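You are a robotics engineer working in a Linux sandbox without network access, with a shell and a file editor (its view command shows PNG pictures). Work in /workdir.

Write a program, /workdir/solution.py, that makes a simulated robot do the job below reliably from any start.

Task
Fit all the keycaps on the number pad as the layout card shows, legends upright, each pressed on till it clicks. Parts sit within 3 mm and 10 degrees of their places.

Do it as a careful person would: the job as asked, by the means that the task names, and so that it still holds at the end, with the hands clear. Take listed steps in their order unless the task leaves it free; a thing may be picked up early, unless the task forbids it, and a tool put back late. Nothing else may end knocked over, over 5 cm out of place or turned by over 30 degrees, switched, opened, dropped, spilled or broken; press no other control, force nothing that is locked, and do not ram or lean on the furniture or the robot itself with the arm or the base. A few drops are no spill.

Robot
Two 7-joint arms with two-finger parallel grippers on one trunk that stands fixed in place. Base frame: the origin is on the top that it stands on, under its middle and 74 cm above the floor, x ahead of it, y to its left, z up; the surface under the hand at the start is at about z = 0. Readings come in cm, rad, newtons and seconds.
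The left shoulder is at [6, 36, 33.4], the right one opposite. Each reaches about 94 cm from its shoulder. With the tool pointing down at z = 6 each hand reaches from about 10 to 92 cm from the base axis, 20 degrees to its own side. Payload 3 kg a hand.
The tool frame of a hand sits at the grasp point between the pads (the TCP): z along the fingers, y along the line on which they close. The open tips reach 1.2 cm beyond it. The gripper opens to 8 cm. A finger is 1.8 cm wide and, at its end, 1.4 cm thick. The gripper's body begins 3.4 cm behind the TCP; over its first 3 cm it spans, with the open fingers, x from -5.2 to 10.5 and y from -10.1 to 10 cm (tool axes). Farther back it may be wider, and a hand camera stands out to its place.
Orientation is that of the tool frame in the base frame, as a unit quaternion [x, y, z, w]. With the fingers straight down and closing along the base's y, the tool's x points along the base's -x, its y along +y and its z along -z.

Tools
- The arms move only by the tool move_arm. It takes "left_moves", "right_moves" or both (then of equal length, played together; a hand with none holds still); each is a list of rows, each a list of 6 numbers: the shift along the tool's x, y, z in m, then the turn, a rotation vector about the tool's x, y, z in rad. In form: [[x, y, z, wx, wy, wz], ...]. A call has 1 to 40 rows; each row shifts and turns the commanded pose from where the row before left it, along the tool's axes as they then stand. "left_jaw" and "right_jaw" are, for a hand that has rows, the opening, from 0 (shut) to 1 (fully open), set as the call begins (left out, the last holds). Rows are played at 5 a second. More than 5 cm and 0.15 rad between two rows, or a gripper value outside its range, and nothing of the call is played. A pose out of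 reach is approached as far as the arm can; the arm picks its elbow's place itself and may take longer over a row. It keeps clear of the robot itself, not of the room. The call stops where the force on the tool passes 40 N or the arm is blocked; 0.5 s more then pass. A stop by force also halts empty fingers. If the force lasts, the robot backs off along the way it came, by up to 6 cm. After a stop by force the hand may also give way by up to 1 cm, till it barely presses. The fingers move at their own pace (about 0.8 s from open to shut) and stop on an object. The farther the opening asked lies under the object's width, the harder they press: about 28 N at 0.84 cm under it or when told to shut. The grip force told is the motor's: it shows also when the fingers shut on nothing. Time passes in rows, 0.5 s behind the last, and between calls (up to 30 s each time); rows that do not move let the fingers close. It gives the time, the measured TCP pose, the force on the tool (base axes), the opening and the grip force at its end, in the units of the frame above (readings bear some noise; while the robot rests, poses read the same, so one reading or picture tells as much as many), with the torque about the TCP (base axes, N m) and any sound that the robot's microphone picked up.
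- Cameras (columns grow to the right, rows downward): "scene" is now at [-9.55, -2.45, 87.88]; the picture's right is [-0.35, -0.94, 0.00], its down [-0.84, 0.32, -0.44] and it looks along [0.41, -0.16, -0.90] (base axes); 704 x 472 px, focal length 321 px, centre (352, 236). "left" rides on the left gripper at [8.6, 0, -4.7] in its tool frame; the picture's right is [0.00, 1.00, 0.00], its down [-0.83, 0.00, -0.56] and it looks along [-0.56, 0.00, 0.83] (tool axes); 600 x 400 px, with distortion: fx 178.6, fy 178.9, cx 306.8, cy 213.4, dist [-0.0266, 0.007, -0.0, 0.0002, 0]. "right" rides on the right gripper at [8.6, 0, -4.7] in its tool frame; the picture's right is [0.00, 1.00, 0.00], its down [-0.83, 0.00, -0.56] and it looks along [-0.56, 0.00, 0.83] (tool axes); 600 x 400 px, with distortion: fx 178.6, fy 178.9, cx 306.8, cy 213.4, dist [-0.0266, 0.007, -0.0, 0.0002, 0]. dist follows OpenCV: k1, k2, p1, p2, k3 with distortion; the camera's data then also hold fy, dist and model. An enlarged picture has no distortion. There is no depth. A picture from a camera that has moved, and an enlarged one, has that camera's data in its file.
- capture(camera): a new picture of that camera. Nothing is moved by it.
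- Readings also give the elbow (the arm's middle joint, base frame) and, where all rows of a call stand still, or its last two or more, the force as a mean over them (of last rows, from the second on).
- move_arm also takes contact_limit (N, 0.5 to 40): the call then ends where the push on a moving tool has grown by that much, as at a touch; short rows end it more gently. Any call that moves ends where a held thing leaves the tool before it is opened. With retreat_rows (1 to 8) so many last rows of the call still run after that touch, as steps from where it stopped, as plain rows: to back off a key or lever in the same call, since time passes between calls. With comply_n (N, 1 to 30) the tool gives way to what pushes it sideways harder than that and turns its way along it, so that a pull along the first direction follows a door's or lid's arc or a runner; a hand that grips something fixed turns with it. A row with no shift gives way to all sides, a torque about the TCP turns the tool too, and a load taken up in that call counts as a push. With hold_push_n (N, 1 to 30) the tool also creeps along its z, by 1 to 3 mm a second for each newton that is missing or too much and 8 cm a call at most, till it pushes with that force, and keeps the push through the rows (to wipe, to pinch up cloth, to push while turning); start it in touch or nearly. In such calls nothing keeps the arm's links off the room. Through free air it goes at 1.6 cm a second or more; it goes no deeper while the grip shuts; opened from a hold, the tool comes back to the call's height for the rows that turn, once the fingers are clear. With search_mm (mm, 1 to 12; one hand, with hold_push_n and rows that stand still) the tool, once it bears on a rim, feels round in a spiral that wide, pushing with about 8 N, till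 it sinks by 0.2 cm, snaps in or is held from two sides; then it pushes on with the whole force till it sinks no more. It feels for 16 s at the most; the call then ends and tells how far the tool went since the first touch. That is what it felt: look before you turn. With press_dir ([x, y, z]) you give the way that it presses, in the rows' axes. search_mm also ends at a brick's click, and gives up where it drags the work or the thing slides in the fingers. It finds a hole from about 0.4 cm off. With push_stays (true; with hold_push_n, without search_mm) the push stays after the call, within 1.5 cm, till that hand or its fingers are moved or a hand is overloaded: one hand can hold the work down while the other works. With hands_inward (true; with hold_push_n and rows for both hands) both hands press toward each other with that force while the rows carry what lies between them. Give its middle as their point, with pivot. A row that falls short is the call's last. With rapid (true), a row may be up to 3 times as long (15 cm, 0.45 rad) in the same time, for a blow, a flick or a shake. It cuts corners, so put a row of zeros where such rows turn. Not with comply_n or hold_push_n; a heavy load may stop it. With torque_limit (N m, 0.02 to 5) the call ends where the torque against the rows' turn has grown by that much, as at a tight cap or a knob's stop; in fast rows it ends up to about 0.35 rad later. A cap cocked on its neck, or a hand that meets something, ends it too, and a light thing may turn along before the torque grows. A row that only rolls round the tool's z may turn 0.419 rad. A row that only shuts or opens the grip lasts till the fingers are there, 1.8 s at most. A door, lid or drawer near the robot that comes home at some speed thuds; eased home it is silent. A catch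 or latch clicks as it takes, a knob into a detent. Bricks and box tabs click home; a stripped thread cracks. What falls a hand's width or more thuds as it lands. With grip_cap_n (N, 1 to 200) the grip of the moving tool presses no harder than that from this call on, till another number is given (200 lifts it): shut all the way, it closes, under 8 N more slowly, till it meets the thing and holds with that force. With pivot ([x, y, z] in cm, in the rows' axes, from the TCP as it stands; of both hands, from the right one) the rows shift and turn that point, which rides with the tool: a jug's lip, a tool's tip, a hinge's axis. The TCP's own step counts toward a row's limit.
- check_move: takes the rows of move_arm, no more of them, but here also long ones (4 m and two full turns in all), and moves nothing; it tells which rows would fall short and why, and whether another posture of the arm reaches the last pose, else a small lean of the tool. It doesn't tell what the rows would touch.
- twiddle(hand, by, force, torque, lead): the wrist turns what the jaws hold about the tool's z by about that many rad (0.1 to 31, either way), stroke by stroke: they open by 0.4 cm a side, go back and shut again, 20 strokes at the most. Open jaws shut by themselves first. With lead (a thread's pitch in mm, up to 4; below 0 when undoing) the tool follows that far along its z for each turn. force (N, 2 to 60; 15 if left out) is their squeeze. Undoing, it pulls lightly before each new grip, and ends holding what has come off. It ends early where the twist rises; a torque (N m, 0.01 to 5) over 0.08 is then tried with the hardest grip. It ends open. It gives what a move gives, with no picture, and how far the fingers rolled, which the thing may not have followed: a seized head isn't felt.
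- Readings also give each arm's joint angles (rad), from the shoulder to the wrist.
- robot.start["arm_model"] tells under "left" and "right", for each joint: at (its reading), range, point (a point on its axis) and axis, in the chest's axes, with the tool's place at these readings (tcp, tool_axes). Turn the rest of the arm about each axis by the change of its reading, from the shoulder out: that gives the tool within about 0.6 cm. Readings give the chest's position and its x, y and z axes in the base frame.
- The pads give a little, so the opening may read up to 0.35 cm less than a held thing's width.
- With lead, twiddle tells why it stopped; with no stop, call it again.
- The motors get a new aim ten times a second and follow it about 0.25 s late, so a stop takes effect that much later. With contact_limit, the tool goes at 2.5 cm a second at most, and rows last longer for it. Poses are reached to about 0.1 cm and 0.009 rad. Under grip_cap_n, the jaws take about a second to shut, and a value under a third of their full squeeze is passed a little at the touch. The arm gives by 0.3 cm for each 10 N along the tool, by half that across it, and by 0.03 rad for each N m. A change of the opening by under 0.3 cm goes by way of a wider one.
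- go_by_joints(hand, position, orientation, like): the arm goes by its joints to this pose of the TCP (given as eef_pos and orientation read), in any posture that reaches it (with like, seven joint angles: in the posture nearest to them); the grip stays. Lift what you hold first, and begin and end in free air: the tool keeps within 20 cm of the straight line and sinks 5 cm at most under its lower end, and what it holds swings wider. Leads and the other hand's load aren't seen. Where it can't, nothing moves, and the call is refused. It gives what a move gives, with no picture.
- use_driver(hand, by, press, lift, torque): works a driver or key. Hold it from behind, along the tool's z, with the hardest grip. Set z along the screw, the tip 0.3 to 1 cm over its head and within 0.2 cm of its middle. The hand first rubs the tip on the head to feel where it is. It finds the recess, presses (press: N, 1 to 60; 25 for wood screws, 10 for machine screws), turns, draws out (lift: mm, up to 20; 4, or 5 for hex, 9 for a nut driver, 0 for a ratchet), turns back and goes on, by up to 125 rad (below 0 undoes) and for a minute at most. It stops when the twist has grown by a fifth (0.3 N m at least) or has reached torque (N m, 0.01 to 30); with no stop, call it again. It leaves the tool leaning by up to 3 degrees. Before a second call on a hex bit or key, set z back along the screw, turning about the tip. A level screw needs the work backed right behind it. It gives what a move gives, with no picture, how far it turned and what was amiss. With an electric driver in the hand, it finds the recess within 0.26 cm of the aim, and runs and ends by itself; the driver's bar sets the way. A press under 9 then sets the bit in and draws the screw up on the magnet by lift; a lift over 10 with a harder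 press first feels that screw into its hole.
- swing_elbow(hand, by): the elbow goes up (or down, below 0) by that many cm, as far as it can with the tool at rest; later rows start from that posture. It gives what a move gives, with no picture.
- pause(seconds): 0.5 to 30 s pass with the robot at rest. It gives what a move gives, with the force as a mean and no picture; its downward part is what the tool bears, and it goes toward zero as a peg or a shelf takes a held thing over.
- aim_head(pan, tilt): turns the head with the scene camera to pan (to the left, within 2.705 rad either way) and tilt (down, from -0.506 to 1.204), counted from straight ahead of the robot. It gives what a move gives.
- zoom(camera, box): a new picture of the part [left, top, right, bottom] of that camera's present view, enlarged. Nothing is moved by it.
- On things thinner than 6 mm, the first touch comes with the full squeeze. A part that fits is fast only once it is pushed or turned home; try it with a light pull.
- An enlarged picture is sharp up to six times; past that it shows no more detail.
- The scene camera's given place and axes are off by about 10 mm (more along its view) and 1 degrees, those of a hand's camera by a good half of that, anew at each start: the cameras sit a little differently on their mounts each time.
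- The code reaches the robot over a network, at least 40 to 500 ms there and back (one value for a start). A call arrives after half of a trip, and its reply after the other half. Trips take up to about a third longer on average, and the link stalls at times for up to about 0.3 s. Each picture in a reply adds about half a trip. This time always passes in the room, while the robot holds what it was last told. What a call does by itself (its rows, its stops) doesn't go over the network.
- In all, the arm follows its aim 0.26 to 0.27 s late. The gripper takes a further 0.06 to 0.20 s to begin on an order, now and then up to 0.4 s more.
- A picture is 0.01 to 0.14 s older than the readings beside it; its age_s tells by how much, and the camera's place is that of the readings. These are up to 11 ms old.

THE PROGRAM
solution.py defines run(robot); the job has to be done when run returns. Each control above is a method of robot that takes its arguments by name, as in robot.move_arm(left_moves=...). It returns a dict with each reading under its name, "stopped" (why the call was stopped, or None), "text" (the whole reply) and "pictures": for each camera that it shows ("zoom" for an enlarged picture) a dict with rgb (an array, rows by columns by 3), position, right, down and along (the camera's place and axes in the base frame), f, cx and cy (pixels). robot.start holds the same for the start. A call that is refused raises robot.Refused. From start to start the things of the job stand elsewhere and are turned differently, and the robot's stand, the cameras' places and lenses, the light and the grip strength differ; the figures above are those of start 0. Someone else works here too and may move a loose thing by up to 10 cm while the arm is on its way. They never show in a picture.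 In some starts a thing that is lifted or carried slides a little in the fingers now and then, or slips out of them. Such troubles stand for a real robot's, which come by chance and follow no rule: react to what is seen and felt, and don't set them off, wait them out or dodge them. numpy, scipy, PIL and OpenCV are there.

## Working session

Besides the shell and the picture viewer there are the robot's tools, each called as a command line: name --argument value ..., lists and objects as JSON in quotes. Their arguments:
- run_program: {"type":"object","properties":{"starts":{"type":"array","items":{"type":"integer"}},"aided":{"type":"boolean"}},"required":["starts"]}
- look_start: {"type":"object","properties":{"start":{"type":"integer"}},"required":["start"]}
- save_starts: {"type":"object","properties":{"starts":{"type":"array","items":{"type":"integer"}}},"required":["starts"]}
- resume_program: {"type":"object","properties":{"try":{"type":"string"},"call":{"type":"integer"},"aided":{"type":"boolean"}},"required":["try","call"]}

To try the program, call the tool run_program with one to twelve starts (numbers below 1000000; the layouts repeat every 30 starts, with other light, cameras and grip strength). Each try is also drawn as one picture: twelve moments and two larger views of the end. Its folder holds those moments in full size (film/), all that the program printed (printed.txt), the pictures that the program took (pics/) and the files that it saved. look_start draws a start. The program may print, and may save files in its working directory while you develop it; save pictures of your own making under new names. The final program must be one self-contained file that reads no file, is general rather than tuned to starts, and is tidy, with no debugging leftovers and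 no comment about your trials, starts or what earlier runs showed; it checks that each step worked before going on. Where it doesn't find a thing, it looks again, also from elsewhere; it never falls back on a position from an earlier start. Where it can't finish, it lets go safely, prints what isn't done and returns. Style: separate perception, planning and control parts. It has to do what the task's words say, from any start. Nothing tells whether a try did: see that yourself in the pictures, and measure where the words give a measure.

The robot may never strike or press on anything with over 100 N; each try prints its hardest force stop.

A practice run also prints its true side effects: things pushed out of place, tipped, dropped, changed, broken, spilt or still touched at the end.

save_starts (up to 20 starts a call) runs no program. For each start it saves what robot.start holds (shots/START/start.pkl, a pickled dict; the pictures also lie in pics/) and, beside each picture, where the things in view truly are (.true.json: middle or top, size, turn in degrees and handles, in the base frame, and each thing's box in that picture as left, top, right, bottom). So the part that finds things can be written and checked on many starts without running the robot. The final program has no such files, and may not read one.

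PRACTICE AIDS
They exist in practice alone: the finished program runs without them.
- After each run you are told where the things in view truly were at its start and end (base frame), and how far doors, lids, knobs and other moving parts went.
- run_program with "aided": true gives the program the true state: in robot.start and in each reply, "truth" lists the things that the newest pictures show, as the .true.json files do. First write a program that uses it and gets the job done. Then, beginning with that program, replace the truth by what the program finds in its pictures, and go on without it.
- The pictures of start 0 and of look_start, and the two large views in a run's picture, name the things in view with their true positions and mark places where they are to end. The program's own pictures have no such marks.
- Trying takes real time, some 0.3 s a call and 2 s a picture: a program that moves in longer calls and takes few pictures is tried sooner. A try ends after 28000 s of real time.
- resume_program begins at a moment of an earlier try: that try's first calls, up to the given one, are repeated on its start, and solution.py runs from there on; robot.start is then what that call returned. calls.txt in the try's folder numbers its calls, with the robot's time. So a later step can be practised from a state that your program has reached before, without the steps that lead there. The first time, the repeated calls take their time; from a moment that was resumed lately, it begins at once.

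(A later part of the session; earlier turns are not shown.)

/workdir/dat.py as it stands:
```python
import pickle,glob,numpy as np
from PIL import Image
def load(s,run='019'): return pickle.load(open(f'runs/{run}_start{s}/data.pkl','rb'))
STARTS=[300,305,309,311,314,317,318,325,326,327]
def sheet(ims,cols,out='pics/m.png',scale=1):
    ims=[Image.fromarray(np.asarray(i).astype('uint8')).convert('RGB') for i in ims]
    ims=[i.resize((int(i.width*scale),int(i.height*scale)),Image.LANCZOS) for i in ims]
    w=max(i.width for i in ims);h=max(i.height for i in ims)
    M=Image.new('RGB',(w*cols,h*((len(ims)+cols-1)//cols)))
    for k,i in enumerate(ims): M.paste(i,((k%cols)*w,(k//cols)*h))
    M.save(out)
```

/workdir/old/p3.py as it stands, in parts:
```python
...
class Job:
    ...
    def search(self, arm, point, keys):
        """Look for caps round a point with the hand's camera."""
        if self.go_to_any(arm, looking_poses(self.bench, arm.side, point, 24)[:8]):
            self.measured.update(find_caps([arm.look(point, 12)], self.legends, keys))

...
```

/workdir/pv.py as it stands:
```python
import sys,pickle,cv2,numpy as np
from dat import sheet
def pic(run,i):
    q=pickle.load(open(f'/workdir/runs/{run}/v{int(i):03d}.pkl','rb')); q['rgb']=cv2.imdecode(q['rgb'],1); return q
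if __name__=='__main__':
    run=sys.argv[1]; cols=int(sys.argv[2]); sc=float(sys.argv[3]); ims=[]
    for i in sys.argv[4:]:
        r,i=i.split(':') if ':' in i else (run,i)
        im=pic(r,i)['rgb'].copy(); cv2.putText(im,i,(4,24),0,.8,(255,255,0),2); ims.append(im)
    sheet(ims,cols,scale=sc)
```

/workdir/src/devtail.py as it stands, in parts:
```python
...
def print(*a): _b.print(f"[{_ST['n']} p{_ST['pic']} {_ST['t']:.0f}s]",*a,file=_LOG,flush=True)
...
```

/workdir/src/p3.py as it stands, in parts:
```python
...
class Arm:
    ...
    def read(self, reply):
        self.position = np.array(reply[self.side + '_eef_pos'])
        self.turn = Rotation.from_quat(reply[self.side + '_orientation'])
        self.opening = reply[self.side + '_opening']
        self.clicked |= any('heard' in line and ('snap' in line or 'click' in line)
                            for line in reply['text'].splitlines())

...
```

```bash
cd /workdir && cat > rp.py <<'EOF'
import sys,re
run=sys.argv[1]; T=open(f'/workdir/runs/{run}/replies.txt').read().split('--- ')[1:]
want=set()
for a in sys.argv[2:]:
    lo,_,hi=a.partition('-'); want|=set(range(int(lo),int(hi or lo)+1))
for t in T:
    n=int(t.split()[0])
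    if n in want:
        L=t.splitlines(); side='left' if 'left' in L[0] else 'right'
        if 'check_move' in L[0]: print(L[0],' '.join(L[1:])[:230])
        else: print(re.sub("[{}']|_moves|move_arm ",'',L[0])[:70],'|',' '.join(re.sub(side+'_|eef_|wrist_|,','',l) for l in L[1:] if (l.startswith(side+'_') and any(w in l for w in('pos','wrist_force:','opening','gripper'))) or 'heard' in l or 'short' in l)[:230])
EOF
python3 rp.py 026_start5 893-903; python3 rp.py 026_start0 1179-1186; python3 rp.py 026_start9 1089-1096;  python3 - <<'EOF'
import re
for s in (0,1,5,9,14,17):
    L=open(f'/workdir/runs/026_start{s}/log.txt').read().replace('np.float64','').splitlines()
    ok=[]
    for i,l in enumerate(L):
        m=re.search(r'\] (seat|fetch) (\w+) ([a-z ]+) .*tilt (\d+) \((\d+), (-?\d+), \((.*?)\), \(?([-\d.]+)',l)
        if m: cur=m
        if 'held [' in l and cur[1]=='fetch': ok.append(f"{cur[3][:4]}/t{cur[4]}/p{cur[6]}/l{cur[8]}/{l.split()[-1]}")
    print(s,' '.join(ok[:26]))
EOF
```

```text
893 zoom camera: left, box: [245, 113, 381, 204] | 
894 check_move {'left_moves': 4} every row is in reach
895 left: 9, left_jaw: 0.32499581161680113 | pos: [14.42 -19.6 6.35] force: [0.0 -0.3 -1.2] opening: 2.64 gripper_force: 0.1
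896 zoom camera: left, box: [243, 189, 379, 280] | 
897 left: 4 | pos: [14.1 -19.49 3.37] force: [0.5 0.2 -0.4] opening: 2.64 gripper_force: 0.0
898 left: 1 | pos: [14.35 -19.49 3.35] force: [0.5 1.1 -0.6] opening: 2.64 gripper_force: 0.2
899 left: 9, contact_limit: 5 | pos: [14.32 -19.46 1.58] force: [-0.2 0.1 0.1] opening: 2.64 gripper_force: 0.0
900 left: 3, grip_cap_n: 8, left_jaw: 0.0 | pos: [14.29 -19.51 1.63] force: [-1.2 -0.3 1.8] opening: 1.59 gripper_force: 7.2
901 left: 7 | pos: [14.48 -19.46 3.17] force: [1.1 0.1 0.1] opening: 0.0 gripper_force: 2.9
902 left: 3, grip_cap_n: 8, left_jaw: 0.1 | pos: [14.48 -19.46 3.16] force: [-0.1 1.3 0.5] opening: 0.78 gripper_force: 0.0
903 left: 6 | pos: [14.36 -19.35 7.98] force: [-0.7 -0.2 -0.4] opening: 0.78 gripper_force: 0.0
1179 check_move {'left_moves': 5} every row is in reach
1180 left: 18, left_jaw: 0.3249958116168007 | pos: [30.24 -4.18 6.36] force: [-0.2 -0.6 0.2] opening: 2.63 gripper_force: 0.0
1181 zoom camera: left, box: [240, 183, 372, 271] | 
1182 left: 4 | pos: [30.2 -4.15 3.37] force: [0.1 0.0 0.2] opening: 2.63 gripper_force: 0.0
1183 left: 10, contact_limit: 5 | pos: [30.21 -4.08 1.61] force: [0.2 0.8 -0.1] opening: 2.63 gripper_force: 0.0
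1184 left: 3, grip_cap_n: 8, left_jaw: 0.0 | pos: [30.24 -4.12 1.7] force: [-0.7 0.7 3.6] opening: 1.55 gripper_force: 6.2
1185 left: 7 | pos: [30.13 -4.29 3.29] force: [0.9 0.2 0.8] opening: 0.01 gripper_force: 2.2
1186 left: 3, grip_cap_n: 8, left_jaw: 0.10125 | pos: [30.08 -4.22 3.25] force: [-0.5 -1.4 -0.4] opening: 0.8 gripper_force: 0.0
1089 check_move {'right_moves': 4} every row is in reach
1090 right: 12, right_jaw: 0.3249958116168008 | pos: [24.27 20.79 6.68] force: [-0.1 -0.1 0.2] opening: 2.59 gripper_force: 0.1
1091 zoom camera: right, box: [241, 184, 375, 273] | 
1092 right: 5 | pos: [23.26 19.9 3.76] force: [0.3 -0.4 0.1] opening: 2.59 gripper_force: 0.0
1093 right: 7, contact_limit: 5 | pos: [23.26 19.89 2.39] force: [-0.2 -0.2 -0.3] opening: 2.59 gripper_force: 0.0
1094 right: 3, grip_cap_n: 8, right_jaw: 0.0 | pos: [23.29 19.93 2.52] force: [0.2 -0.7 2.9] opening: 1.39 gripper_force: 7.1
1095 right: 6 | pos: [23.28 19.95 3.85] force: [0.0 0.1 0.8] opening: 0.03 gripper_force: 20.2
1096 right: 3, grip_cap_n: 8, right_jaw: 0.10375000000000001 | pos: [23.28 19.95 3.85] force: [-0.2 0.0 0.4] opening: 0.79 gripper_force: 0.1
0 six/t43/p0/l-0.2/1.79 plus/t2/p0/l-0.2/1.63 plus/t2/p0/l-0.2/1.65 plus/t1/p-14/l-0.19/1.68 one/t0/p35/l-0.2/1.72 dot/t0/p-14/l-0.2/1.68 eigh/t0/p-14/l-0.2/1.67 four/t0/p45/l-0.2/1.68 slas/t0/p45/l-0.14/1.71 dot/t0/p0/l-0.2/1.63 dot/t0/p0/l-0.2/1.52 dot/t0/p0/l-0.2/1.56 dot/t0/p0/l-0.2/1.65 dot/t0/p0/l-0.2/1.64 dot/t0/p-14/l-0.2/1.66
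1 zero/t176/p-14/l-0.2/1.76 ente/t3/p0/l-0.2/1.62 ente/t2/p-14/l-0.19/1.68 ente/t1/p0/l-0.2/1.63 ente/t1/p0/l-0.2/1.64 ente/t1/p-14/l-0.2/1.62 ente/t2/p15/l-0.18/1.66 ente/t1/p-14/l-0.2/1.64 ente/t2/p15/l-0.2/1.66 ente/t0/p-28/l-0.11/1.66 ente/t0/p0/l-0.2/1.58 ente/t2/p35/l-0.09/1.61 num /t0/p52/l-0.2/1.71 eigh/t0/p-14/l-0.2/1.62 zero/t179/p-28/l-0.14/3.68 zero/t102/p-28/l-0.2/3.67
5 dot/t0/p0/l-0.2/1.6 zero/t0/p0/l-0.2/1.61 zero/t0/p-14/l-0.04/1.62 zero/t0/p15/l-0.04/1.59 plus/t2/p-14/l-0.19/1.64 plus/t2/p0/l-0.2/1.59 plus/t3/p0/l-0.2/1.66 plus/t1/p-14/l-0.17/1.66 plus/t2/p15/l-0.18/1.68 zero/t0/p35/l0.05/1.6 plus/t1/p-14/l-0.19/1.65 eigh/t0/p0/l-0.2/1.58 plus/t3/p15/l-0.15/1.67 plus/t5/p0/l-0.2/1.59 plus/t4/p-14/l-0.14/1.65 plus/t4/p15/l-0.2/1.62 plus/t1/p35/l-0.12/1.66 six/t0/p52/l-0.1/1.71 zero/t0/p0/l-0.2/1.6 plus/t2/p0/l-0.2/1.62 plus/t2/p0/l-0.2/1.63 zero/t0/p15/l-0.04/1.61 plus/t1/p-14/l-0.2/1.68 plus/t3/p-14/l-0.2/1.66 plus/t2/p15/l-0.19/1.67 plus/t3/p15/l-0.2/1.64
9 plus/t0/p-14/l-0.2/1.61 plus/t2/p0/l-0.2/1.65 plus/t3/p-14/l-0.2/1.71 two/t0/p45/l-0.2/1.68 eigh/t0/p35/l0.05/1.62 six/t0/p49/l0.08/1.71 star/t0/p55/l0.18/1.57 plus/t4/p0/l-0.2/1.64 plus/t0/p-14/l-0.04/1.6 plus/t0/p15/l-0.04/1.56 plus/t0/p0/l-0.2/1.61 plus/t2/p0/l-0.2/1.6 plus/t0/p15/l-0.04/1.58 plus/t3/p0/l-0.2/1.6 plus/t0/p-14/l-0.04/1.59 plus/t0/p15/l-0.04/1.59 plus/t0/p0/l-0.2/1.59
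14 five/t0/p15/l0.23/1.45 eigh/t0/p52/l-0.2/1.74 zero/t0/p-14/l0.24/1.46
17 ente/t47/p15/l-0.2/3.61 plus/t3/p0/l-0.2/1.65 plus/t2/p0/l-0.2/1.53 plus/t3/p-14/l-0.2/1.69 plus/t3/p15/l-0.2/1.67 plus/t3/p-14/l-0.2/1.64 plus/t4/p15/l-0.2/1.62 plus/t2/p0/l-0.2/1.61 two/t0/p-14/l-0.2/1.63 plus/t3/p0/l-0.2/1.54 star/t0/p49/l0.11/1.5 plus/t5/p0/l-0.2/1.61 nine/t0/p45/l-0.2/1.64 seve/t103/p-28/l0.16/1.73 thre/t177/p-28/l-0.19/1.79 thre/t103/p-14/l-0.2/1.77 dot/t0/p-14/l-0.04/1.56 dot/t102/p-28/l-0.2/1.77 dot/t0/p0/l-0.2/1.6 dot/t0/p-14/l-0.04/1.57 dot/t0/p15/l-0.04/1.6 dot/t0/p-14/l-0.04/1.59 dot/t0/p0/l-0.2/1.62
```

```bash
cd /workdir && for s in 0 5 17; do echo == $s; sed 's/np.float64//g' runs/026_start$s/log.txt | grep -a -B9 -A4 "STOP.*passed" | cut -c1-170; n=$(grep -a "STOP.*passed" runs/026_start$s/log.txt | sed 's/^\[\([0-9]*\).*/\1/'); python3 rp.py 026_start$s $((n-4))-$n; done
```

```text
== 0
[841 p128 1223s]   shows True 0.87 [0.06, 0.01, 0.0] ('err', [0.03, 0.0, -0.05], (0.4), 'tilt', 0)
[841 p128 1223s]   track [-0.04, -0.02, -0.19] 12
[843 p128 1228s]     lower 4 False pinch 3.1 F [-0.7, -1.0, 1.0] 
[844 p128 1229s]   release [17.35, -2.61, 2.35] tilt 0 off [-0.04, 0.02, 0.11] opening 1.39
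[848 p129 1233s]   shows True 0.93 [0.1, -0.05, 0.0] ('err', [-0.01, 0.08, -0.03], (0.2), 'tilt', 0)
[851 p129 1241s]     lower 5 True pinch 3.11 F [0.1, 1.7, 1.2] click
[853 p129 1243s] fetch right one [7.9, 6.1, 0.8] 150 tilt 0 (90, -14, (1.8), -0.2)
[856 p130 1260s]   sight [7.89, 6.31, 0.0] 149.0 ('err', [0.09, 0.01, -0.03], (0.0), 'tilt', 0)
[858 p130 1264s]     lower 5 False pinch 0.56 F [-0.1, -0.4, 0.1] 
[860 p130 1267s] !! STOP stopped in row 2 (right hand): the force on the tool passed its limit at 40 N (the reading
[860 p130 1267s] !! setback: the right arm was stopped in row 2 (right hand): the force on the tool passed its limit at 40 N (the
[861 p130 1268s] !! STOP stopped in row 4 (right hand): the held thing left the tool; the commanded pose is now the
[861 p130 1268s] !! setback: the right arm was stopped in row 4 (right hand): the held thing left the tool; the commanded pose is
[863 p130 1272s]   enter right
856 zoom camera: right, box: [232, 182, 370, 273] | 
857 right: 4 | pos: [8.02 6.44 3.33] force: [0.2 0.6 -0.3] opening: 2.61 gripper_force: 0.1
858 right: 9, contact_limit: 5 | pos: [7.99 6.51 1.55] force: [-0.1 -0.4 0.1] opening: 2.61 gripper_force: 0.1
859 right: 3, grip_cap_n: 8, right_jaw: 0.0 | pos: [8.01 6.57 1.61] force: [0.2 -0.2 2.6] opening: 1.66 gripper_force: 6.0
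860 right: 7 | pos: [8.03 6.56 1.76] force: [0.3 -0.2 1.3] opening: 1.53 gripper_force: 6.4
== 5
[1163 p159 1830s]     lower 3 False pinch 0.71 F [-0.2, 0.1, -0.3] 
[1163 p159 1830s]   release [25.2, 5.8, 0.07] tilt 1 off [-11.34, -3.68, -2.17] opening 1.65
[1166 p159 1834s]   enter left
[1168 p159 1841s] inspect [25.2, 5.8, 0.6] ['plus']
[1183 p164 1851s]   stray plus 5 1536 0.282 ([25.19, 5.83, 0.49], 'tilt', 3, ('err', [-0.11, 0.03, -0.11], (-0.3), 'tilt', 0))
[1183 p164 1851s]   still missing []
[1183 p164 1851s] fetch left eight [14.1, -19.6, 0.8] 68 tilt 0 (195, 0, (2.15), -0.2)
[1186 p165 1863s]   sight [14.07, -19.48, 0.0] 67.9 ('err', [-0.03, 0.02, -0.03], (-0.1), 'tilt', 0)
[1189 p165 1868s]     lower 5 False pinch 0.36 F [0.4, -0.9, 0.1] 
[1190 p165 1870s] !! STOP stopped in row 1 (left hand): the force on the tool passed its limit at 40 N (the readings
[1191 p165 1872s] !! STOP stopped in row 4 (left hand): the held thing left the tool; the commanded pose is now the 
[1191 p165 1872s] !! setback: the left arm was stopped in row 4 (left hand): the held thing left the tool; the commanded pose is n
[1193 p165 1875s]   enter left
[1195 p165 1879s] scan [14.1, -19.6, 0.0] ['eight']
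1186 zoom camera: left, box: [242, 192, 378, 282] | 
1187 left: 4 | pos: [13.97 -19.34 3.31] force: [-0.2 0.3 -0.7] opening: 2.92 gripper_force: 0.0
1188 left: 1 | pos: [14.09 -19.41 3.34] force: [0.3 0.1 0.5] opening: 2.92 gripper_force: 0.1
1189 left: 9, contact_limit: 5 | pos: [14.12 -19.52 1.56] force: [0.4 -0.9 0.1] opening: 2.92 gripper_force: 0.0
1190 left: 3, grip_cap_n: 8, left_jaw: 0.0 | pos: [14.14 -19.48 1.62] force: [0.1 0.0 1.4] opening: 1.55 gripper_force: 8.0
== 17
[1574 p230 2534s]   held [-0.87, 0.0, 1.88] opening 1.4
[1577 p231 2536s]   shows True 0.76 [-0.0, -0.03, 0.0] ('err', [0.05, 0.18, -0.0], (-2.1), 'tilt', 0)
[1577 p231 2536s]   track [-0.02, 0.04, -0.01] 9
[1581 p231 2543s]     lower 4 False pinch 3.28 F [0.2, 0.1, 0.4] 
[1584 p231 2545s]   release [29.35, 2.69, 2.42] tilt 0 off [0.06, 0.01, 0.18] opening 1.41
[1588 p232 2550s]   shows True 0.92 [0.03, 0.03, 0.0] ('err', [-0.02, 0.08, -0.03], (0.1), 'tilt', 0)
[1591 p232 2558s]     lower 5 True pinch 3.2 F [-0.3, 1.2, 2.3] click
[1593 p232 2561s] fetch right seven [29.2, -5.3, 1.1] -4 tilt 103 (180, -28, (2.0), (0.16))
[1597 p232 2574s]     lower 5 False pinch 1.67 F [0.2, -0.3, -0.2] 
[1599 p232 2577s] !! STOP stopped in row 1 (right hand): the force on the tool passed its limit at 40 N (the reading
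[1600 p232 2579s]   held [-0.12, -0.0, 1.55] opening 1.73
[1608 p232 2591s]     lower 3 False pinch 0.58 F [0.0, -0.5, 1.1] 
[1608 p232 2591s]   release [30.88, -14.79, 0.8] tilt 25 off [1.61, -21.29, -1.44] opening 1.73
[1611 p232 2595s]   enter right
1595 right: 14, right_jaw: 0.35034976808654394 | pos: [31.58 -5.48 6.58] force: [0.3 1.0 0.1] opening: 2.82 gripper_force: 0.1
1596 right: 5 | pos: [29.49 -5.26 4.22] force: [1.0 -0.1 -0.6] opening: 2.82 gripper_force: 0.0
1597 right: 9, contact_limit: 5 | pos: [29.55 -5.18 2.41] force: [0.2 -0.3 -0.2] opening: 2.82 gripper_force: 0.2
1598 right: 1 | pos: [29.44 -5.27 2.53] force: [0.2 -0.1 -0.3] opening: 2.82 gripper_force: 0.1
1599 right: 3, grip_cap_n: 8, right_jaw: 0.0 | pos: [29.47 -5.25 2.59] force: [0.3 0.2 2.4] opening: 1.73 gripper_force: 9.5
```

```bash
cd /workdir && for s in 0 1 5 9 14 17; do echo == $s; sed 's/np.float64//g' runs/026_start$s/log.txt | grep -a "stray" | grep -a -v -E "tilt', [0-5], " | cut -c1-170 | head -24; done
```

```text
== 0
[122 p41 145s]   stray six 5 18816 0.443 ([18.7, -4.61, 3.24], 'tilt', 40, ('err', [0.1, -0.11, -0.06], (-179.1), 'tilt', 40))
[143 p47 169s]   stray six 5 18816 0.44 ([18.69, -4.57, 3.26], 'tilt', 43, ('err', [0.09, -0.07, -0.04], (-179.6), 'tilt', 40))
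[1292 p183 1918s]   stray enter 5 1536 inf None
[1765 p249 2584s]   stray enter 5 1536 inf None
[2128 p303 3105s]   stray enter 5 1536 inf None
[2479 p357 3608s]   stray enter 5 1536 inf None
== 1
[710 p109 1001s]   stray zero 5 1536 0.268 ([28.55, -2.9, 0.62], 'tilt', 176, None)
[744 p114 1049s]   stray zero 5 1536 0.199 ([28.21, -9.72, 0.94], 'tilt', 179, None)
[1275 p191 1924s]   stray zero 5 1536 0.211 ([30.77, -11.9, 1.08], 'tilt', 102, None)
== 5
== 9
[190 p50 273s]   stray minus 5 18816 0.705 ([29.6, 0.67, 2.6], 'tilt', 101, ('err', [-0.1, 0.07, 0.2], (-89.0), 'tilt', 103))
[766 p120 1232s]   stray minus 5 18816 0.72 ([31.19, 4.31, 3.33], 'tilt', 74, ('err', [1.59, 3.71, 0.93], (94.2), 'tilt', 103))
[809 p128 1297s]   stray minus 5 18816 0.745 ([31.08, 4.74, 3.32], 'tilt', 98, ('err', [1.38, 4.14, 0.92], (-170.2), 'tilt', 103))
[901 p142 1432s]   stray minus 5 18816 0.751 ([31.12, 4.63, 3.28], 'tilt', 101, ('err', [1.42, 4.03, 0.88], (-84.7), 'tilt', 103))
[978 p152 1562s]   stray minus 5 1536 0.695 ([16.44, 0.15, 1.48], 'tilt', 94, ('err', [-13.26, -0.45, -0.92], (-177.2), 'tilt', 103))
[993 p157 1586s]   stray minus 5 18816 0.72 ([31.03, 4.83, 3.32], 'tilt', 96, ('err', [1.33, 4.23, 0.92], (-88.3), 'tilt', 103))
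[1023 p162 1642s]   stray minus 5 1536 0.706 ([16.49, -0.16, 1.46], 'tilt', 81, ('err', [-13.21, -0.76, -0.94], (-76.3), 'tilt', 103))
[1124 p177 1836s]   stray minus 5 1536 inf None
[1156 p180 1856s]   stray minus 3 1536 0.632 ([26.28, 43.74, 1.15], 'tilt', 74, ('err', [-3.42, 43.14, -1.25], (-88.2), 'tilt', 103))
[1186 p185 1909s]   stray minus 5 1536 inf None
[1201 p190 1925s]   stray minus 5 18816 0.735 ([31.16, 4.87, 3.29], 'tilt', 67, ('err', [1.46, 4.27, 0.89], (15.7), 'tilt', 103))
[1278 p202 2071s]   stray minus 4 1536 inf None
[1290 p206 2081s]   stray minus 4 1536 inf None
[1302 p210 2092s]   stray minus 4 1536 inf None
[1317 p215 2105s]   stray minus 5 18816 0.719 ([31.03, 4.94, 3.27], 'tilt', 136, ('err', [1.33, 4.34, 0.87], (-1.0), 'tilt', 103))
[1534 p251 2489s]   stray minus 5 18816 0.705 ([31.18, 4.46, 3.31], 'tilt', 111, ('err', [1.48, 3.86, 0.91], (-178.0), 'tilt', 103))
[1552 p257 2510s]   stray minus 5 18816 0.688 ([31.19, 4.34, 3.32], 'tilt', 71, ('err', [1.49, 3.74, 0.92], (179.3), 'tilt', 103))
[1570 p263 2534s]   stray minus 5 1536 0.761 ([26.71, 43.47, 0.9], 'tilt', 85, ('err', [-2.99, 42.87, -1.5], (1.9), 'tilt', 103))
[1585 p268 2553s]   stray minus 5 1536 0.705 ([30.31, 43.42, 0.99], 'tilt', 85, ('err', [0.61, 42.82, -1.41], (-88.1), 'tilt', 103))
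[1639 p278 2637s]   stray minus 5 18816 0.694 ([31.22, 4.4, 3.26], 'tilt', 73, ('err', [1.52, 3.8, 0.86], (4.4), 'tilt', 103))
[1706 p289 2740s]   stray minus 5 18816 0.714 ([31.19, 4.34, 3.34], 'tilt', 74, ('err', [1.49, 3.74, 0.94], (94.7), 'tilt', 103))
[1749 p297 2803s]   stray minus 5 18816 0.723 ([31.15, 4.34, 3.38], 'tilt', 75, ('err', [1.45, 3.74, 0.98], (-86.7), 'tilt', 103))
[1825 p307 2930s]   stray minus 5 1536 0.713 ([16.41, -0.1, 1.49], 'tilt', 82, ('err', [-13.29, -0.7, -0.91], (13.4), 'tilt', 103))
[1840 p312 2958s]   stray minus 5 18816 0.698 ([31.03, 4.4, 3.46], 'tilt', 78, ('err', [1.33, 3.8, 1.06], (7.8), 'tilt', 103))
== 14
== 17
[128 p43 165s]   stray enter 5 18816 0.355 ([24.59, 1.2, 2.84], 'tilt', 47, ('err', [-0.01, 0.1, -0.06], (-179.6), 'tilt', 44))
[179 p51 246s]   stray seven 5 1536 0.201 ([29.19, -5.27, 1.15], 'tilt', 103, ('err', [-0.01, 0.13, -0.05], (0.6), 'tilt', 103))
[489 p93 706s]   stray three 5 1536 0.268 ([34.38, 24.03, 1.0], 'tilt', 177, ('err', [-0.02, 0.13, -0.0], (-179.5), 'tilt', 180))
[1763 p250 2861s]   stray three 5 1536 0.273 ([30.9, -15.04, 1.17], 'tilt', 103, ('err', [-0.1, -0.04, -0.03], (1.0), 'tilt', 103))
[2166 p308 3516s]   stray dot 5 1536 0.245 ([17.77, 5.55, 0.69], 'tilt', 102, ('err', [-0.03, -0.05, -0.11], (-89.1), 'tilt', 103))
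```

```bash
cd /workdir && sed 's/np.float64//g' runs/026_start14/log.txt | grep -a -A4 "fetch .* slash" | cut -c1-150 | head -30; echo; sed 's/np.float64//g' runs/026_start17/log.txt | grep -a -A5 "fetch .* num lock" | cut -c1-150 | head -40; echo;  sed 's/np.float64//g' runs/026_start9/log.txt | grep -a -A3 "fetch .* three" | cut -c1-150 | head -30; for s in 0 1 5 9 14 17; do grep -a -c refused runs/026_start$s/log.txt; done
```

```text
[829 p108 1160s] fetch left slash [17.5, 33.7, 0.8] -18 tilt 0 (345, 55, (2.15), (0.38))
[833 p109 1166s]   sight [17.22, 33.95, 0.0] -17.6 ('err', [-0.08, 0.05, -0.03], (0.4), 'tilt', 0)
[833 p109 1166s] !! setback: there is no room for the fingers
[834 p109 1168s]   enter left
[836 p109 1172s] fetch left slash [17.2, 33.9, 0.6] -18 tilt 0 (45, 55, (2.45), (0.18))
[841 p109 1172s]   refused
[841 p109 1172s]   enter right
[848 p109 1190s] fetch right slash [17.2, 33.9, 0.6] -18 tilt 0 (345, 55, (2.15), (0.58))
[853 p109 1190s]   refused
[871 p122 1203s] survey Pad(x=(28.199999999999992), y=(7.000000000000682), yaw=-90) 2 trays 2 tents [[[47.5, -11.5], [55.6, 28.5]], [[55.6, 38.9], [54
[871 p122 1203s]   enter left
[878 p123 1219s]   track [0.0, 0.11, -0.06] 17
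--
[878 p123 1219s] fetch left slash [17.4, 33.8, 0.8] -18 tilt 0 (345, 55, (2.15), (0.38))
[883 p123 1219s]   refused
[883 p123 1219s] fetch left slash [17.4, 33.8, 0.8] -18 tilt 0 (0, 52, (1.8), (0.49))
[887 p124 1226s]   sight [17.2, 33.9, 0.0] -17.7 ('err', [-0.1, -0.0, -0.03], (0.3), 'tilt', 0)
[887 p124 1226s] !! setback: there is no room for the fingers
[888 p124 1228s]   enter left
[890 p124 1232s] fetch left slash [17.2, 33.9, 0.6] -18 tilt 0 (45, 55, (2.45), (0.18))
[895 p124 1232s]   refused
[913 p137 1245s] survey Pad(x=(28.199999999999992), y=(7.000000000000682), yaw=-90) 2 trays 2 tents [[[47.1, -11.8], [55.2, 27.8]], [[55.6, 38.9], [54
[913 p137 1245s]   enter left
[920 p138 1262s]   track [0.01, 0.1, -0.05] 17
--
[966 p143 1339s] fetch left slash [17.4, 33.8, 0.8] -17 tilt 0 (345, 55, (2.15), (0.38))
[971 p144 1346s]   sight [17.19, 33.95, 0.0] -17.7 ('err', [-0.11, 0.05, -0.03], (0.3), 'tilt', 0)
[971 p144 1346s] !! setback: there is no room for the fingers
[972 p144 1347s]   enter left
[974 p144 1352s] fetch left slash [17.2, 34.0, 0.6] -18 tilt 0 (45, 55, (2.45), (0.18))

[1650 p236 2671s] fetch left num lock [17.7, 35.8, 0.8] 34 tilt 0 (0, 55, (1.8), (-0.02))
[1653 p237 2682s]   sight [17.75, 35.72, 0.0] 34.5 ('err', [-0.05, -0.08, -0.03], (0.5), 'tilt', 0)
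[1653 p237 2682s] !! setback: there is no room for the fingers
[1654 p237 2684s]   enter left
[1656 p237 2689s] fetch left num lock [17.7, 35.7, 0.6] 35 tilt 0 (345, 55, (2.15), (0.18))
[1659 p238 2699s]   sight [17.74, 35.73, 0.0] 34.3 ('err', [-0.06, -0.07, -0.03], (0.3), 'tilt', 0)
[1661 p238 2702s]     lower 5 True pinch 1.69 F [-0.3, -0.3, 1.5] 
[1661 p238 2702s] !! setback: a finger met something
[1662 p238 2705s]   enter left
[1664 p238 2708s] inspect [17.7, 35.7, 0.6] ['num lock']
--
[1668 p239 2714s] fetch left num lock [17.8, 35.7, 0.8] 34 tilt 0 (330, 55, (2.38), (-0.02))
[1671 p240 2721s]   sight [17.73, 35.73, 0.0] 34.3 ('err', [-0.07, -0.07, -0.03], (0.3), 'tilt', 0)
[1671 p240 2721s] !! setback: there is no room for the fingers
[1672 p240 2723s]   enter left
[1674 p240 2728s] fetch left num lock [17.7, 35.7, 0.6] 34 tilt 0 (0, 52, (1.8), (-0.1))
[1679 p240 2728s]   refused
[1679 p240 2728s] fetch left num lock [17.7, 35.7, 0.6] 34 tilt 0 (15, 55, (2.15), (0.18))
[1683 p240 2728s]   refused
[1683 p240 2728s] fetch left num lock [17.7, 35.7, 0.6] 34 tilt 0 (345, 52, (2.15), (-0.1))
[1687 p241 2742s]   sight [17.73, 35.73, 0.0] 34.3 ('err', [-0.07, -0.07, -0.03], (0.3), 'tilt', 0)
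[1692 p241 2749s]     lower 5 True pinch 1.38 F [0.3, 0.2, 0.0] 
[1692 p241 2749s] !! setback: a finger met something
[1693 p241 2751s]   enter left
[1695 p241 2756s] inspect [17.7, 35.7, 0.6] ['num lock']
--
[1698 p242 2759s] fetch left num lock [17.8, 35.7, 0.8] 34 tilt 0 (300, 55, (2.38), (0.23))
[1703 p242 2759s]   refused
[1703 p242 2759s] fetch left num lock [17.8, 35.7, 0.8] 34 tilt 0 (315, 55, (2.45), (-0.02))
[1706 p243 2768s]   sight [17.7, 35.75, 0.0] 34.2 ('err', [-0.1, -0.05, -0.03], (0.2), 'tilt', 0)
[1706 p243 2768s] !! setback: there is no room for the fingers
[1707 p243 2769s]   enter left
[1709 p243 2774s] fetch left num lock [17.7, 35.8, 0.6] 34 tilt 0 (330, 52, (2.38), (-0.1))
[1712 p244 2783s]   sight [17.73, 35.75, 0.0] 34.2 ('err', [-0.07, -0.05, -0.03], (0.2), 'tilt', 0)
[1716 p244 2789s]     lower 5 True pinch 1.12 F [-1.2, 0.1, 2.5] 
[1716 p244 2789s] !! setback: a finger met something
[1717 p244 2791s]   enter left
[1719 p244 2795s] inspect [17.7, 35.7, 0.6] ['num lock']
--
[1722 p245 2798s] fetch left num lock [17.8, 35.7, 0.8] 34 tilt 0 (15, 52, (2.15), -0.2)

[1411 p225 2280s] fetch left three [3.7, 24.9, 0.8] 100 tilt 0 (180, 55, (1.8), (-0.02))
[1414 p226 2289s]   sight [3.75, 24.89, 0.0] 99.4 ('err', [-0.05, 0.09, -0.03], (0.4), 'tilt', 0)
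[1414 p226 2289s] !! setback: there is no room for the fingers
[1415 p226 2291s]   enter left
--
[1479 p232 2412s] fetch right three [3.8, 24.9, 0.6] 99 tilt 0 (120, 55, (2.38), (0.18))
[1481 p232 2412s]   refused
[1481 p232 2412s] fetch right three [3.8, 24.9, 0.6] 99 tilt 0 (135, 55, (2.45), (0.18))
[1481 p232 2412s]   refused
[1481 p232 2412s]   enter left
[1489 p232 2439s] fetch left three [3.8, 24.9, 0.6] 99 tilt 0 (195, 55, (2.15), (0.18))
[1494 p232 2439s]   refused
[1494 p232 2439s] fetch left three [3.8, 24.9, 0.6] 99 tilt 0 (150, 55, (2.38), (0.18))
[1494 p232 2439s]   refused
[1494 p232 2439s] fetch left three [3.8, 24.9, 0.6] 99 tilt 0 (120, 55, (2.38), (0.18))
[1494 p232 2439s]   refused
[1494 p232 2439s] fetch left three [3.8, 24.9, 0.6] 99 tilt 0 (135, 55, (2.45), (0.18))
[1494 p232 2439s]   refused
[1512 p245 2453s] survey Pad(x=(26.799999999999994), y=(4.0000000000006395), yaw=-87) 2 trays 2 tents [[[48.4, -14.7], [48.7, 26.9]], [[52.8, 35.3], [
[1512 p245 2453s]   enter left
--
[1973 p325 3200s] fetch right three [3.7, 24.9, 0.8] 100 tilt 0 (120, 55, (2.38), (-0.02))
[1973 p325 3200s]   refused
[1973 p325 3200s]   enter left
[1981 p325 3222s] fetch left three [3.7, 24.9, 0.8] 100 tilt 0 (180, 55, (1.8), (-0.02))
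[1984 p325 3222s]   refused
[1984 p325 3222s] fetch left three [3.7, 24.9, 0.8] 100 tilt 0 (195, 55, (2.15), (-0.02))
[1989 p325 3222s]   refused
[1989 p325 3222s] fetch left three [3.7, 24.9, 0.8] 100 tilt 0 (150, 55, (2.38), (-0.02))
[1989 p325 3222s]   refused
0
0
0
28
17
17
```

```bash
cd /workdir && python3 rp.py 026_start9 1982-1989 | cut -c1-330;  python3 rp.py 026_start14 837-841 | cut -c1-330; python3 rp.py 026_start17 1675-1679 | cut -c1-330; python3 pv.py 026_start17 3 1 237 238 239 026_start14:109 026_start9:226 026_start17:232; ls runs/026_start17/film
```

```text
1982 check_move {'left_moves': 4} left hand would fall short: row 4 (row 4: the arm would meet the robot's body; short by 3.8 cm and 0.0 rad; no clear posture reaches the last pose from here)
1983 check_move {'left_moves': 7} left hand would fall short: row 7 (row 7: the arm would meet the robot's body; short by 3.8 cm and 0.0 rad; no clear posture reaches the last pose from here)
1984 check_move {'left_moves': 6} left hand would fall short: row 6 (row 6: the arm would meet the robot's body; short by 3.7 cm and 0.0 rad; no clear posture reaches the last pose from here)
1985 check_move {'left_moves': 4} left hand would fall short: row 3, 4 (row 3: the arm would meet the robot's body; short by 2.3 cm and 0.0 rad; no clear posture reaches the last pose from here)
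1986 check_move {'left_moves': 7} left hand would fall short: row 6, 7 (row 6: the arm would meet the robot's body; short by 2.3 cm and 0.0 rad; no clear posture reaches the last pose from here)
1987 check_move {'left_moves': 6} left hand would fall short: row 5, 6 (row 5: the arm would meet the robot's body; short by 2.2 cm and 0.0 rad; no clear posture reaches the last pose from here)
1988 check_move {'left_moves': 9} left hand would fall short: row 8, 9 (row 8: the arm would meet the robot's body; short by 2.3 cm and 0.0 rad; no clear posture reaches the last pose from here)
1989 check_move {'left_moves': 6} left hand would fall short: row 5, 6 (row 5: the arm would meet the robot's body; short by 2.2 cm and 0.0 rad; no clear posture reaches the last pose from here)
837 check_move {'left_moves': 5} left hand would fall short: row 4, 5 (row 4: the arm would meet the robot's body; short by 0.5 cm and 0.0 rad; no clear posture reaches the last pose from here; it does with the tool turned by [0.017, 0.419, -0.297] rad about the 
838 check_move {'left_moves': 7} left hand would fall short: row 7 (row 7: the arm would meet the robot's body; short by 3.8 cm and 0.0 rad; no clear posture reaches the last pose from here; it does with the tool turned by [0.017, 0.419, -0.297] rad about the bas
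839 check_move {'left_moves': 7} left hand would fall short: row 7 (row 7: the arm would meet the robot's body; short by 4.0 cm and 0.0 rad; no clear posture reaches the last pose from here; it does with the tool turned by [0.017, 0.419, -0.297] rad about the bas
840 check_move {'left_moves': 10} left hand would fall short: row 10 (row 10: the arm would meet the robot's body; short by 4.1 cm and 0.0 rad; no clear posture reaches the last pose from here; it does with the tool turned by [0.017, 0.419, -0.297] rad about the b
841 check_move {'left_moves': 6} left hand would fall short: row 6 (row 6: the arm would meet the robot's body; short by 4.0 cm and 0.0 rad; no clear posture reaches the last pose from here; it does with the tool turned by [0.017, 0.419, -0.297] rad about the bas
1675 check_move {'left_moves': 5} left hand would fall short: row 4, 5 (row 4: the arm would meet the robot's body; short by 0.6 cm and 0.0 rad; no clear posture reaches the last pose from here; it does with the tool turned by [0.14, 0.087, -0.209] rad about the b
1676 check_move {'left_moves': 8} left hand would fall short: row 8 (row 8: the arm would meet the robot's body; short by 4.1 cm and 0.0 rad; no clear posture reaches the last pose from here; it does with the tool turned by [0.14, 0.087, -0.209] rad about the base
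1677 check_move {'left_moves': 7} left hand would fall short: row 7 (row 7: the arm would meet the robot's body; short by 3.3 cm and 0.0 rad; no clear posture reaches the last pose from here; it does with the tool turned by [0.14, 0.087, -0.209] rad about the base
1678 check_move {'left_moves': 11} left hand would fall short: row 10, 11 (row 10: the arm would meet the robot's body; short by 0.4 cm and 0.0 rad; no clear posture reaches the last pose from here; it does with the tool turned by [0.14, 0.087, -0.209] rad about th
1679 check_move {'left_moves': 7} left hand would fall short: row 6, 7 (row 6: the arm would meet the robot's body; short by 0.4 cm and 0.0 rad; no clear posture reaches the last pose from here; it does with the tool turned by [0.14, 0.087, -0.209] rad about the b
00_0s.png
01_86s.png
02_231s.png
03_548s.png
04_834s.png
05_1268s.png
06_2050s.png
07_2520s.png
08_3075s.png
09_3780s.png
10_4447s.png
11_5169s.png
```

View /workdir/pics/m.png

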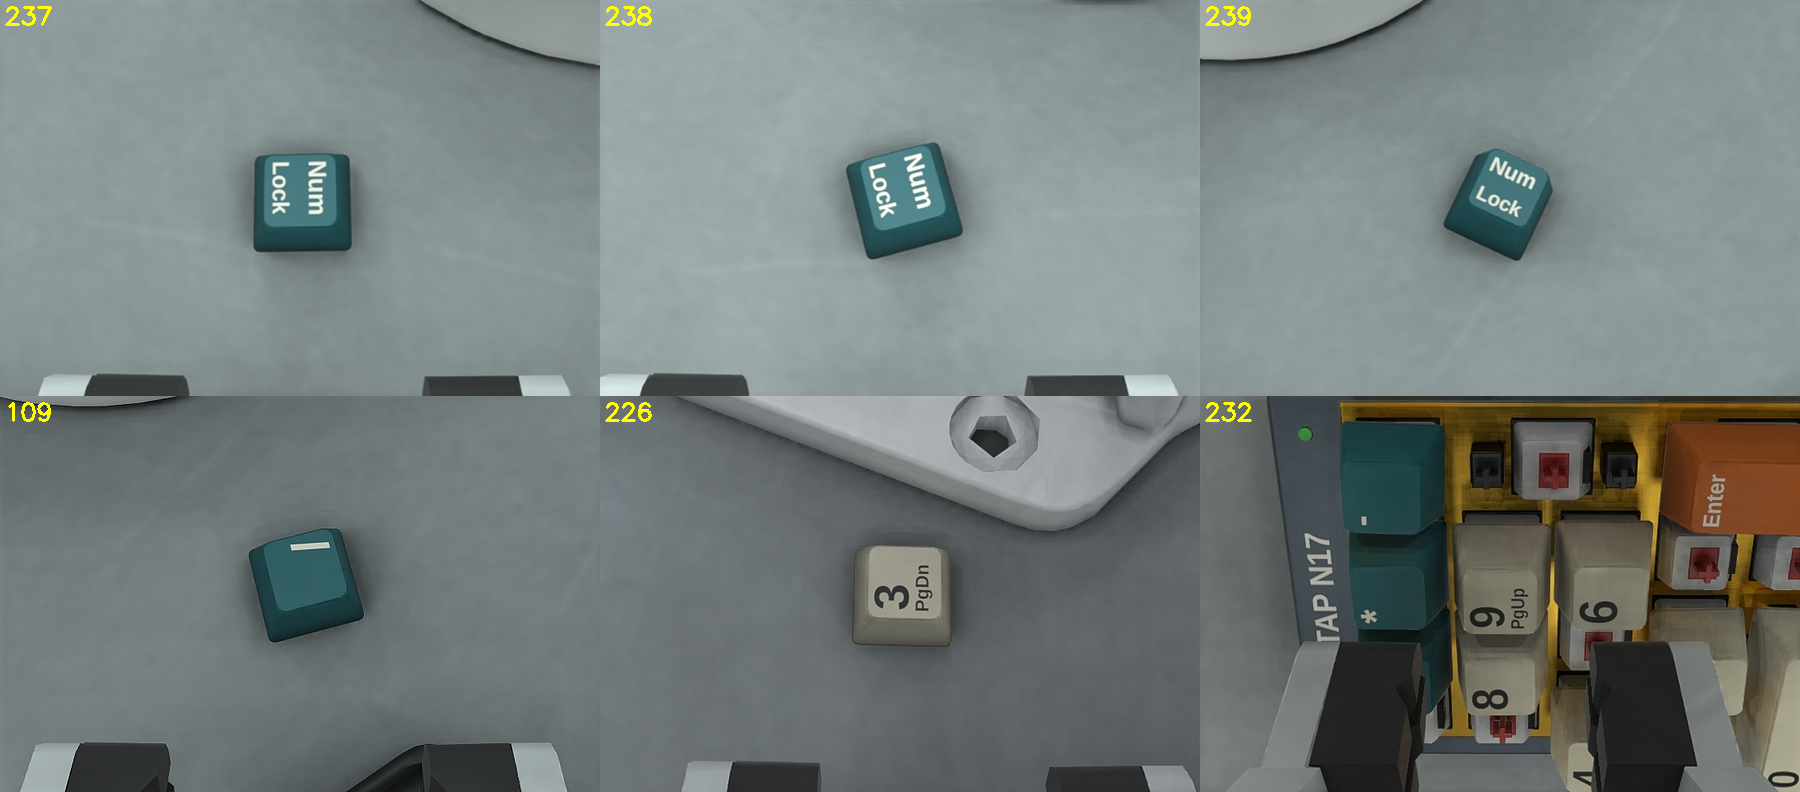

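```bash
cd /workdir; ls; ls src; wc -l src/*; cat build.sh; cat src/p0.py
```

```text
__pycache__
an1.py
an2.py
build.sh
cal.pkl
dat.py
dev.py
geo1.py
geo2.py
lay.py
lib0.py
lib1.py
mont.py
ob.pkl
old
pics
pv.py
rp.py
runs
shots
sight.pkl
solution.py
src
start0
v1.py
v10.py
v11.py
v12.py
v13.py
v14.py
v15.py
v2.py
v3.py
v4.py
v5.py
v6.py
v7.py
v8.py
v9.py
x1.npy
devtail.py
p0.py
p1.py
p1b.py
p1c.py
p2.py
p3.py
x1.py
x2.py
   70 src/devtail.py
   34 src/p0.py
  315 src/p1.py
  182 src/p1b.py
  100 src/p1c.py
  353 src/p2.py
  643 src/p3.py
   34 src/x1.py
   20 src/x2.py
 1751 total
cd /workdir; cat src/p0.py src/p1.py src/p1b.py src/p1c.py src/p2.py src/p3.py > solution.py
[ "$1" = dev ] && cat src/devtail.py >> solution.py
python3 -m py_compile solution.py && wc -l solution.py
"""Fit the keycaps on the number pad as the layout card shows.

Lengths are in cm and angles in degrees, in the robot's base frame, unless a name says otherwise.
"""
from contextlib import suppress
from dataclasses import dataclass, replace

import cv2
import numpy as np
from scipy.optimize import least_squares, linear_sum_assignment
from scipy.spatial.transform import Rotation

# ======================================================================================
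# The parts
# ======================================================================================

KEY_PITCH = 1.905
# Each key's first column and row, width and height on the pad's grid of 4 by 5.
GRID = ([(c, r, 1, 1) for r in range(4) for c in range(3)]
        + [(3, 0, 1, 1), (3, 1, 1, 2), (3, 3, 1, 2), (0, 4, 2, 1), (2, 4, 1, 1)])
# Each key's middle in the pad's frame: x to the right, y toward the name.
KEY_XY = KEY_PITCH * np.array([(c + w / 2 - 2, 2.5 - r - h / 2) for c, r, w, h in GRID])
KEYS = range(len(GRID))
CAP_BASE, CAP_TOP, CAP_HEIGHT = 1.8, 1.33, 1.14
TRAY_FLOOR = 0.4


def spin(yaw):
    return Rotation.from_euler('z', yaw, degrees=True)


def wrap(angle, period=360):
    return (angle + period / 2) % period - period / 2
```

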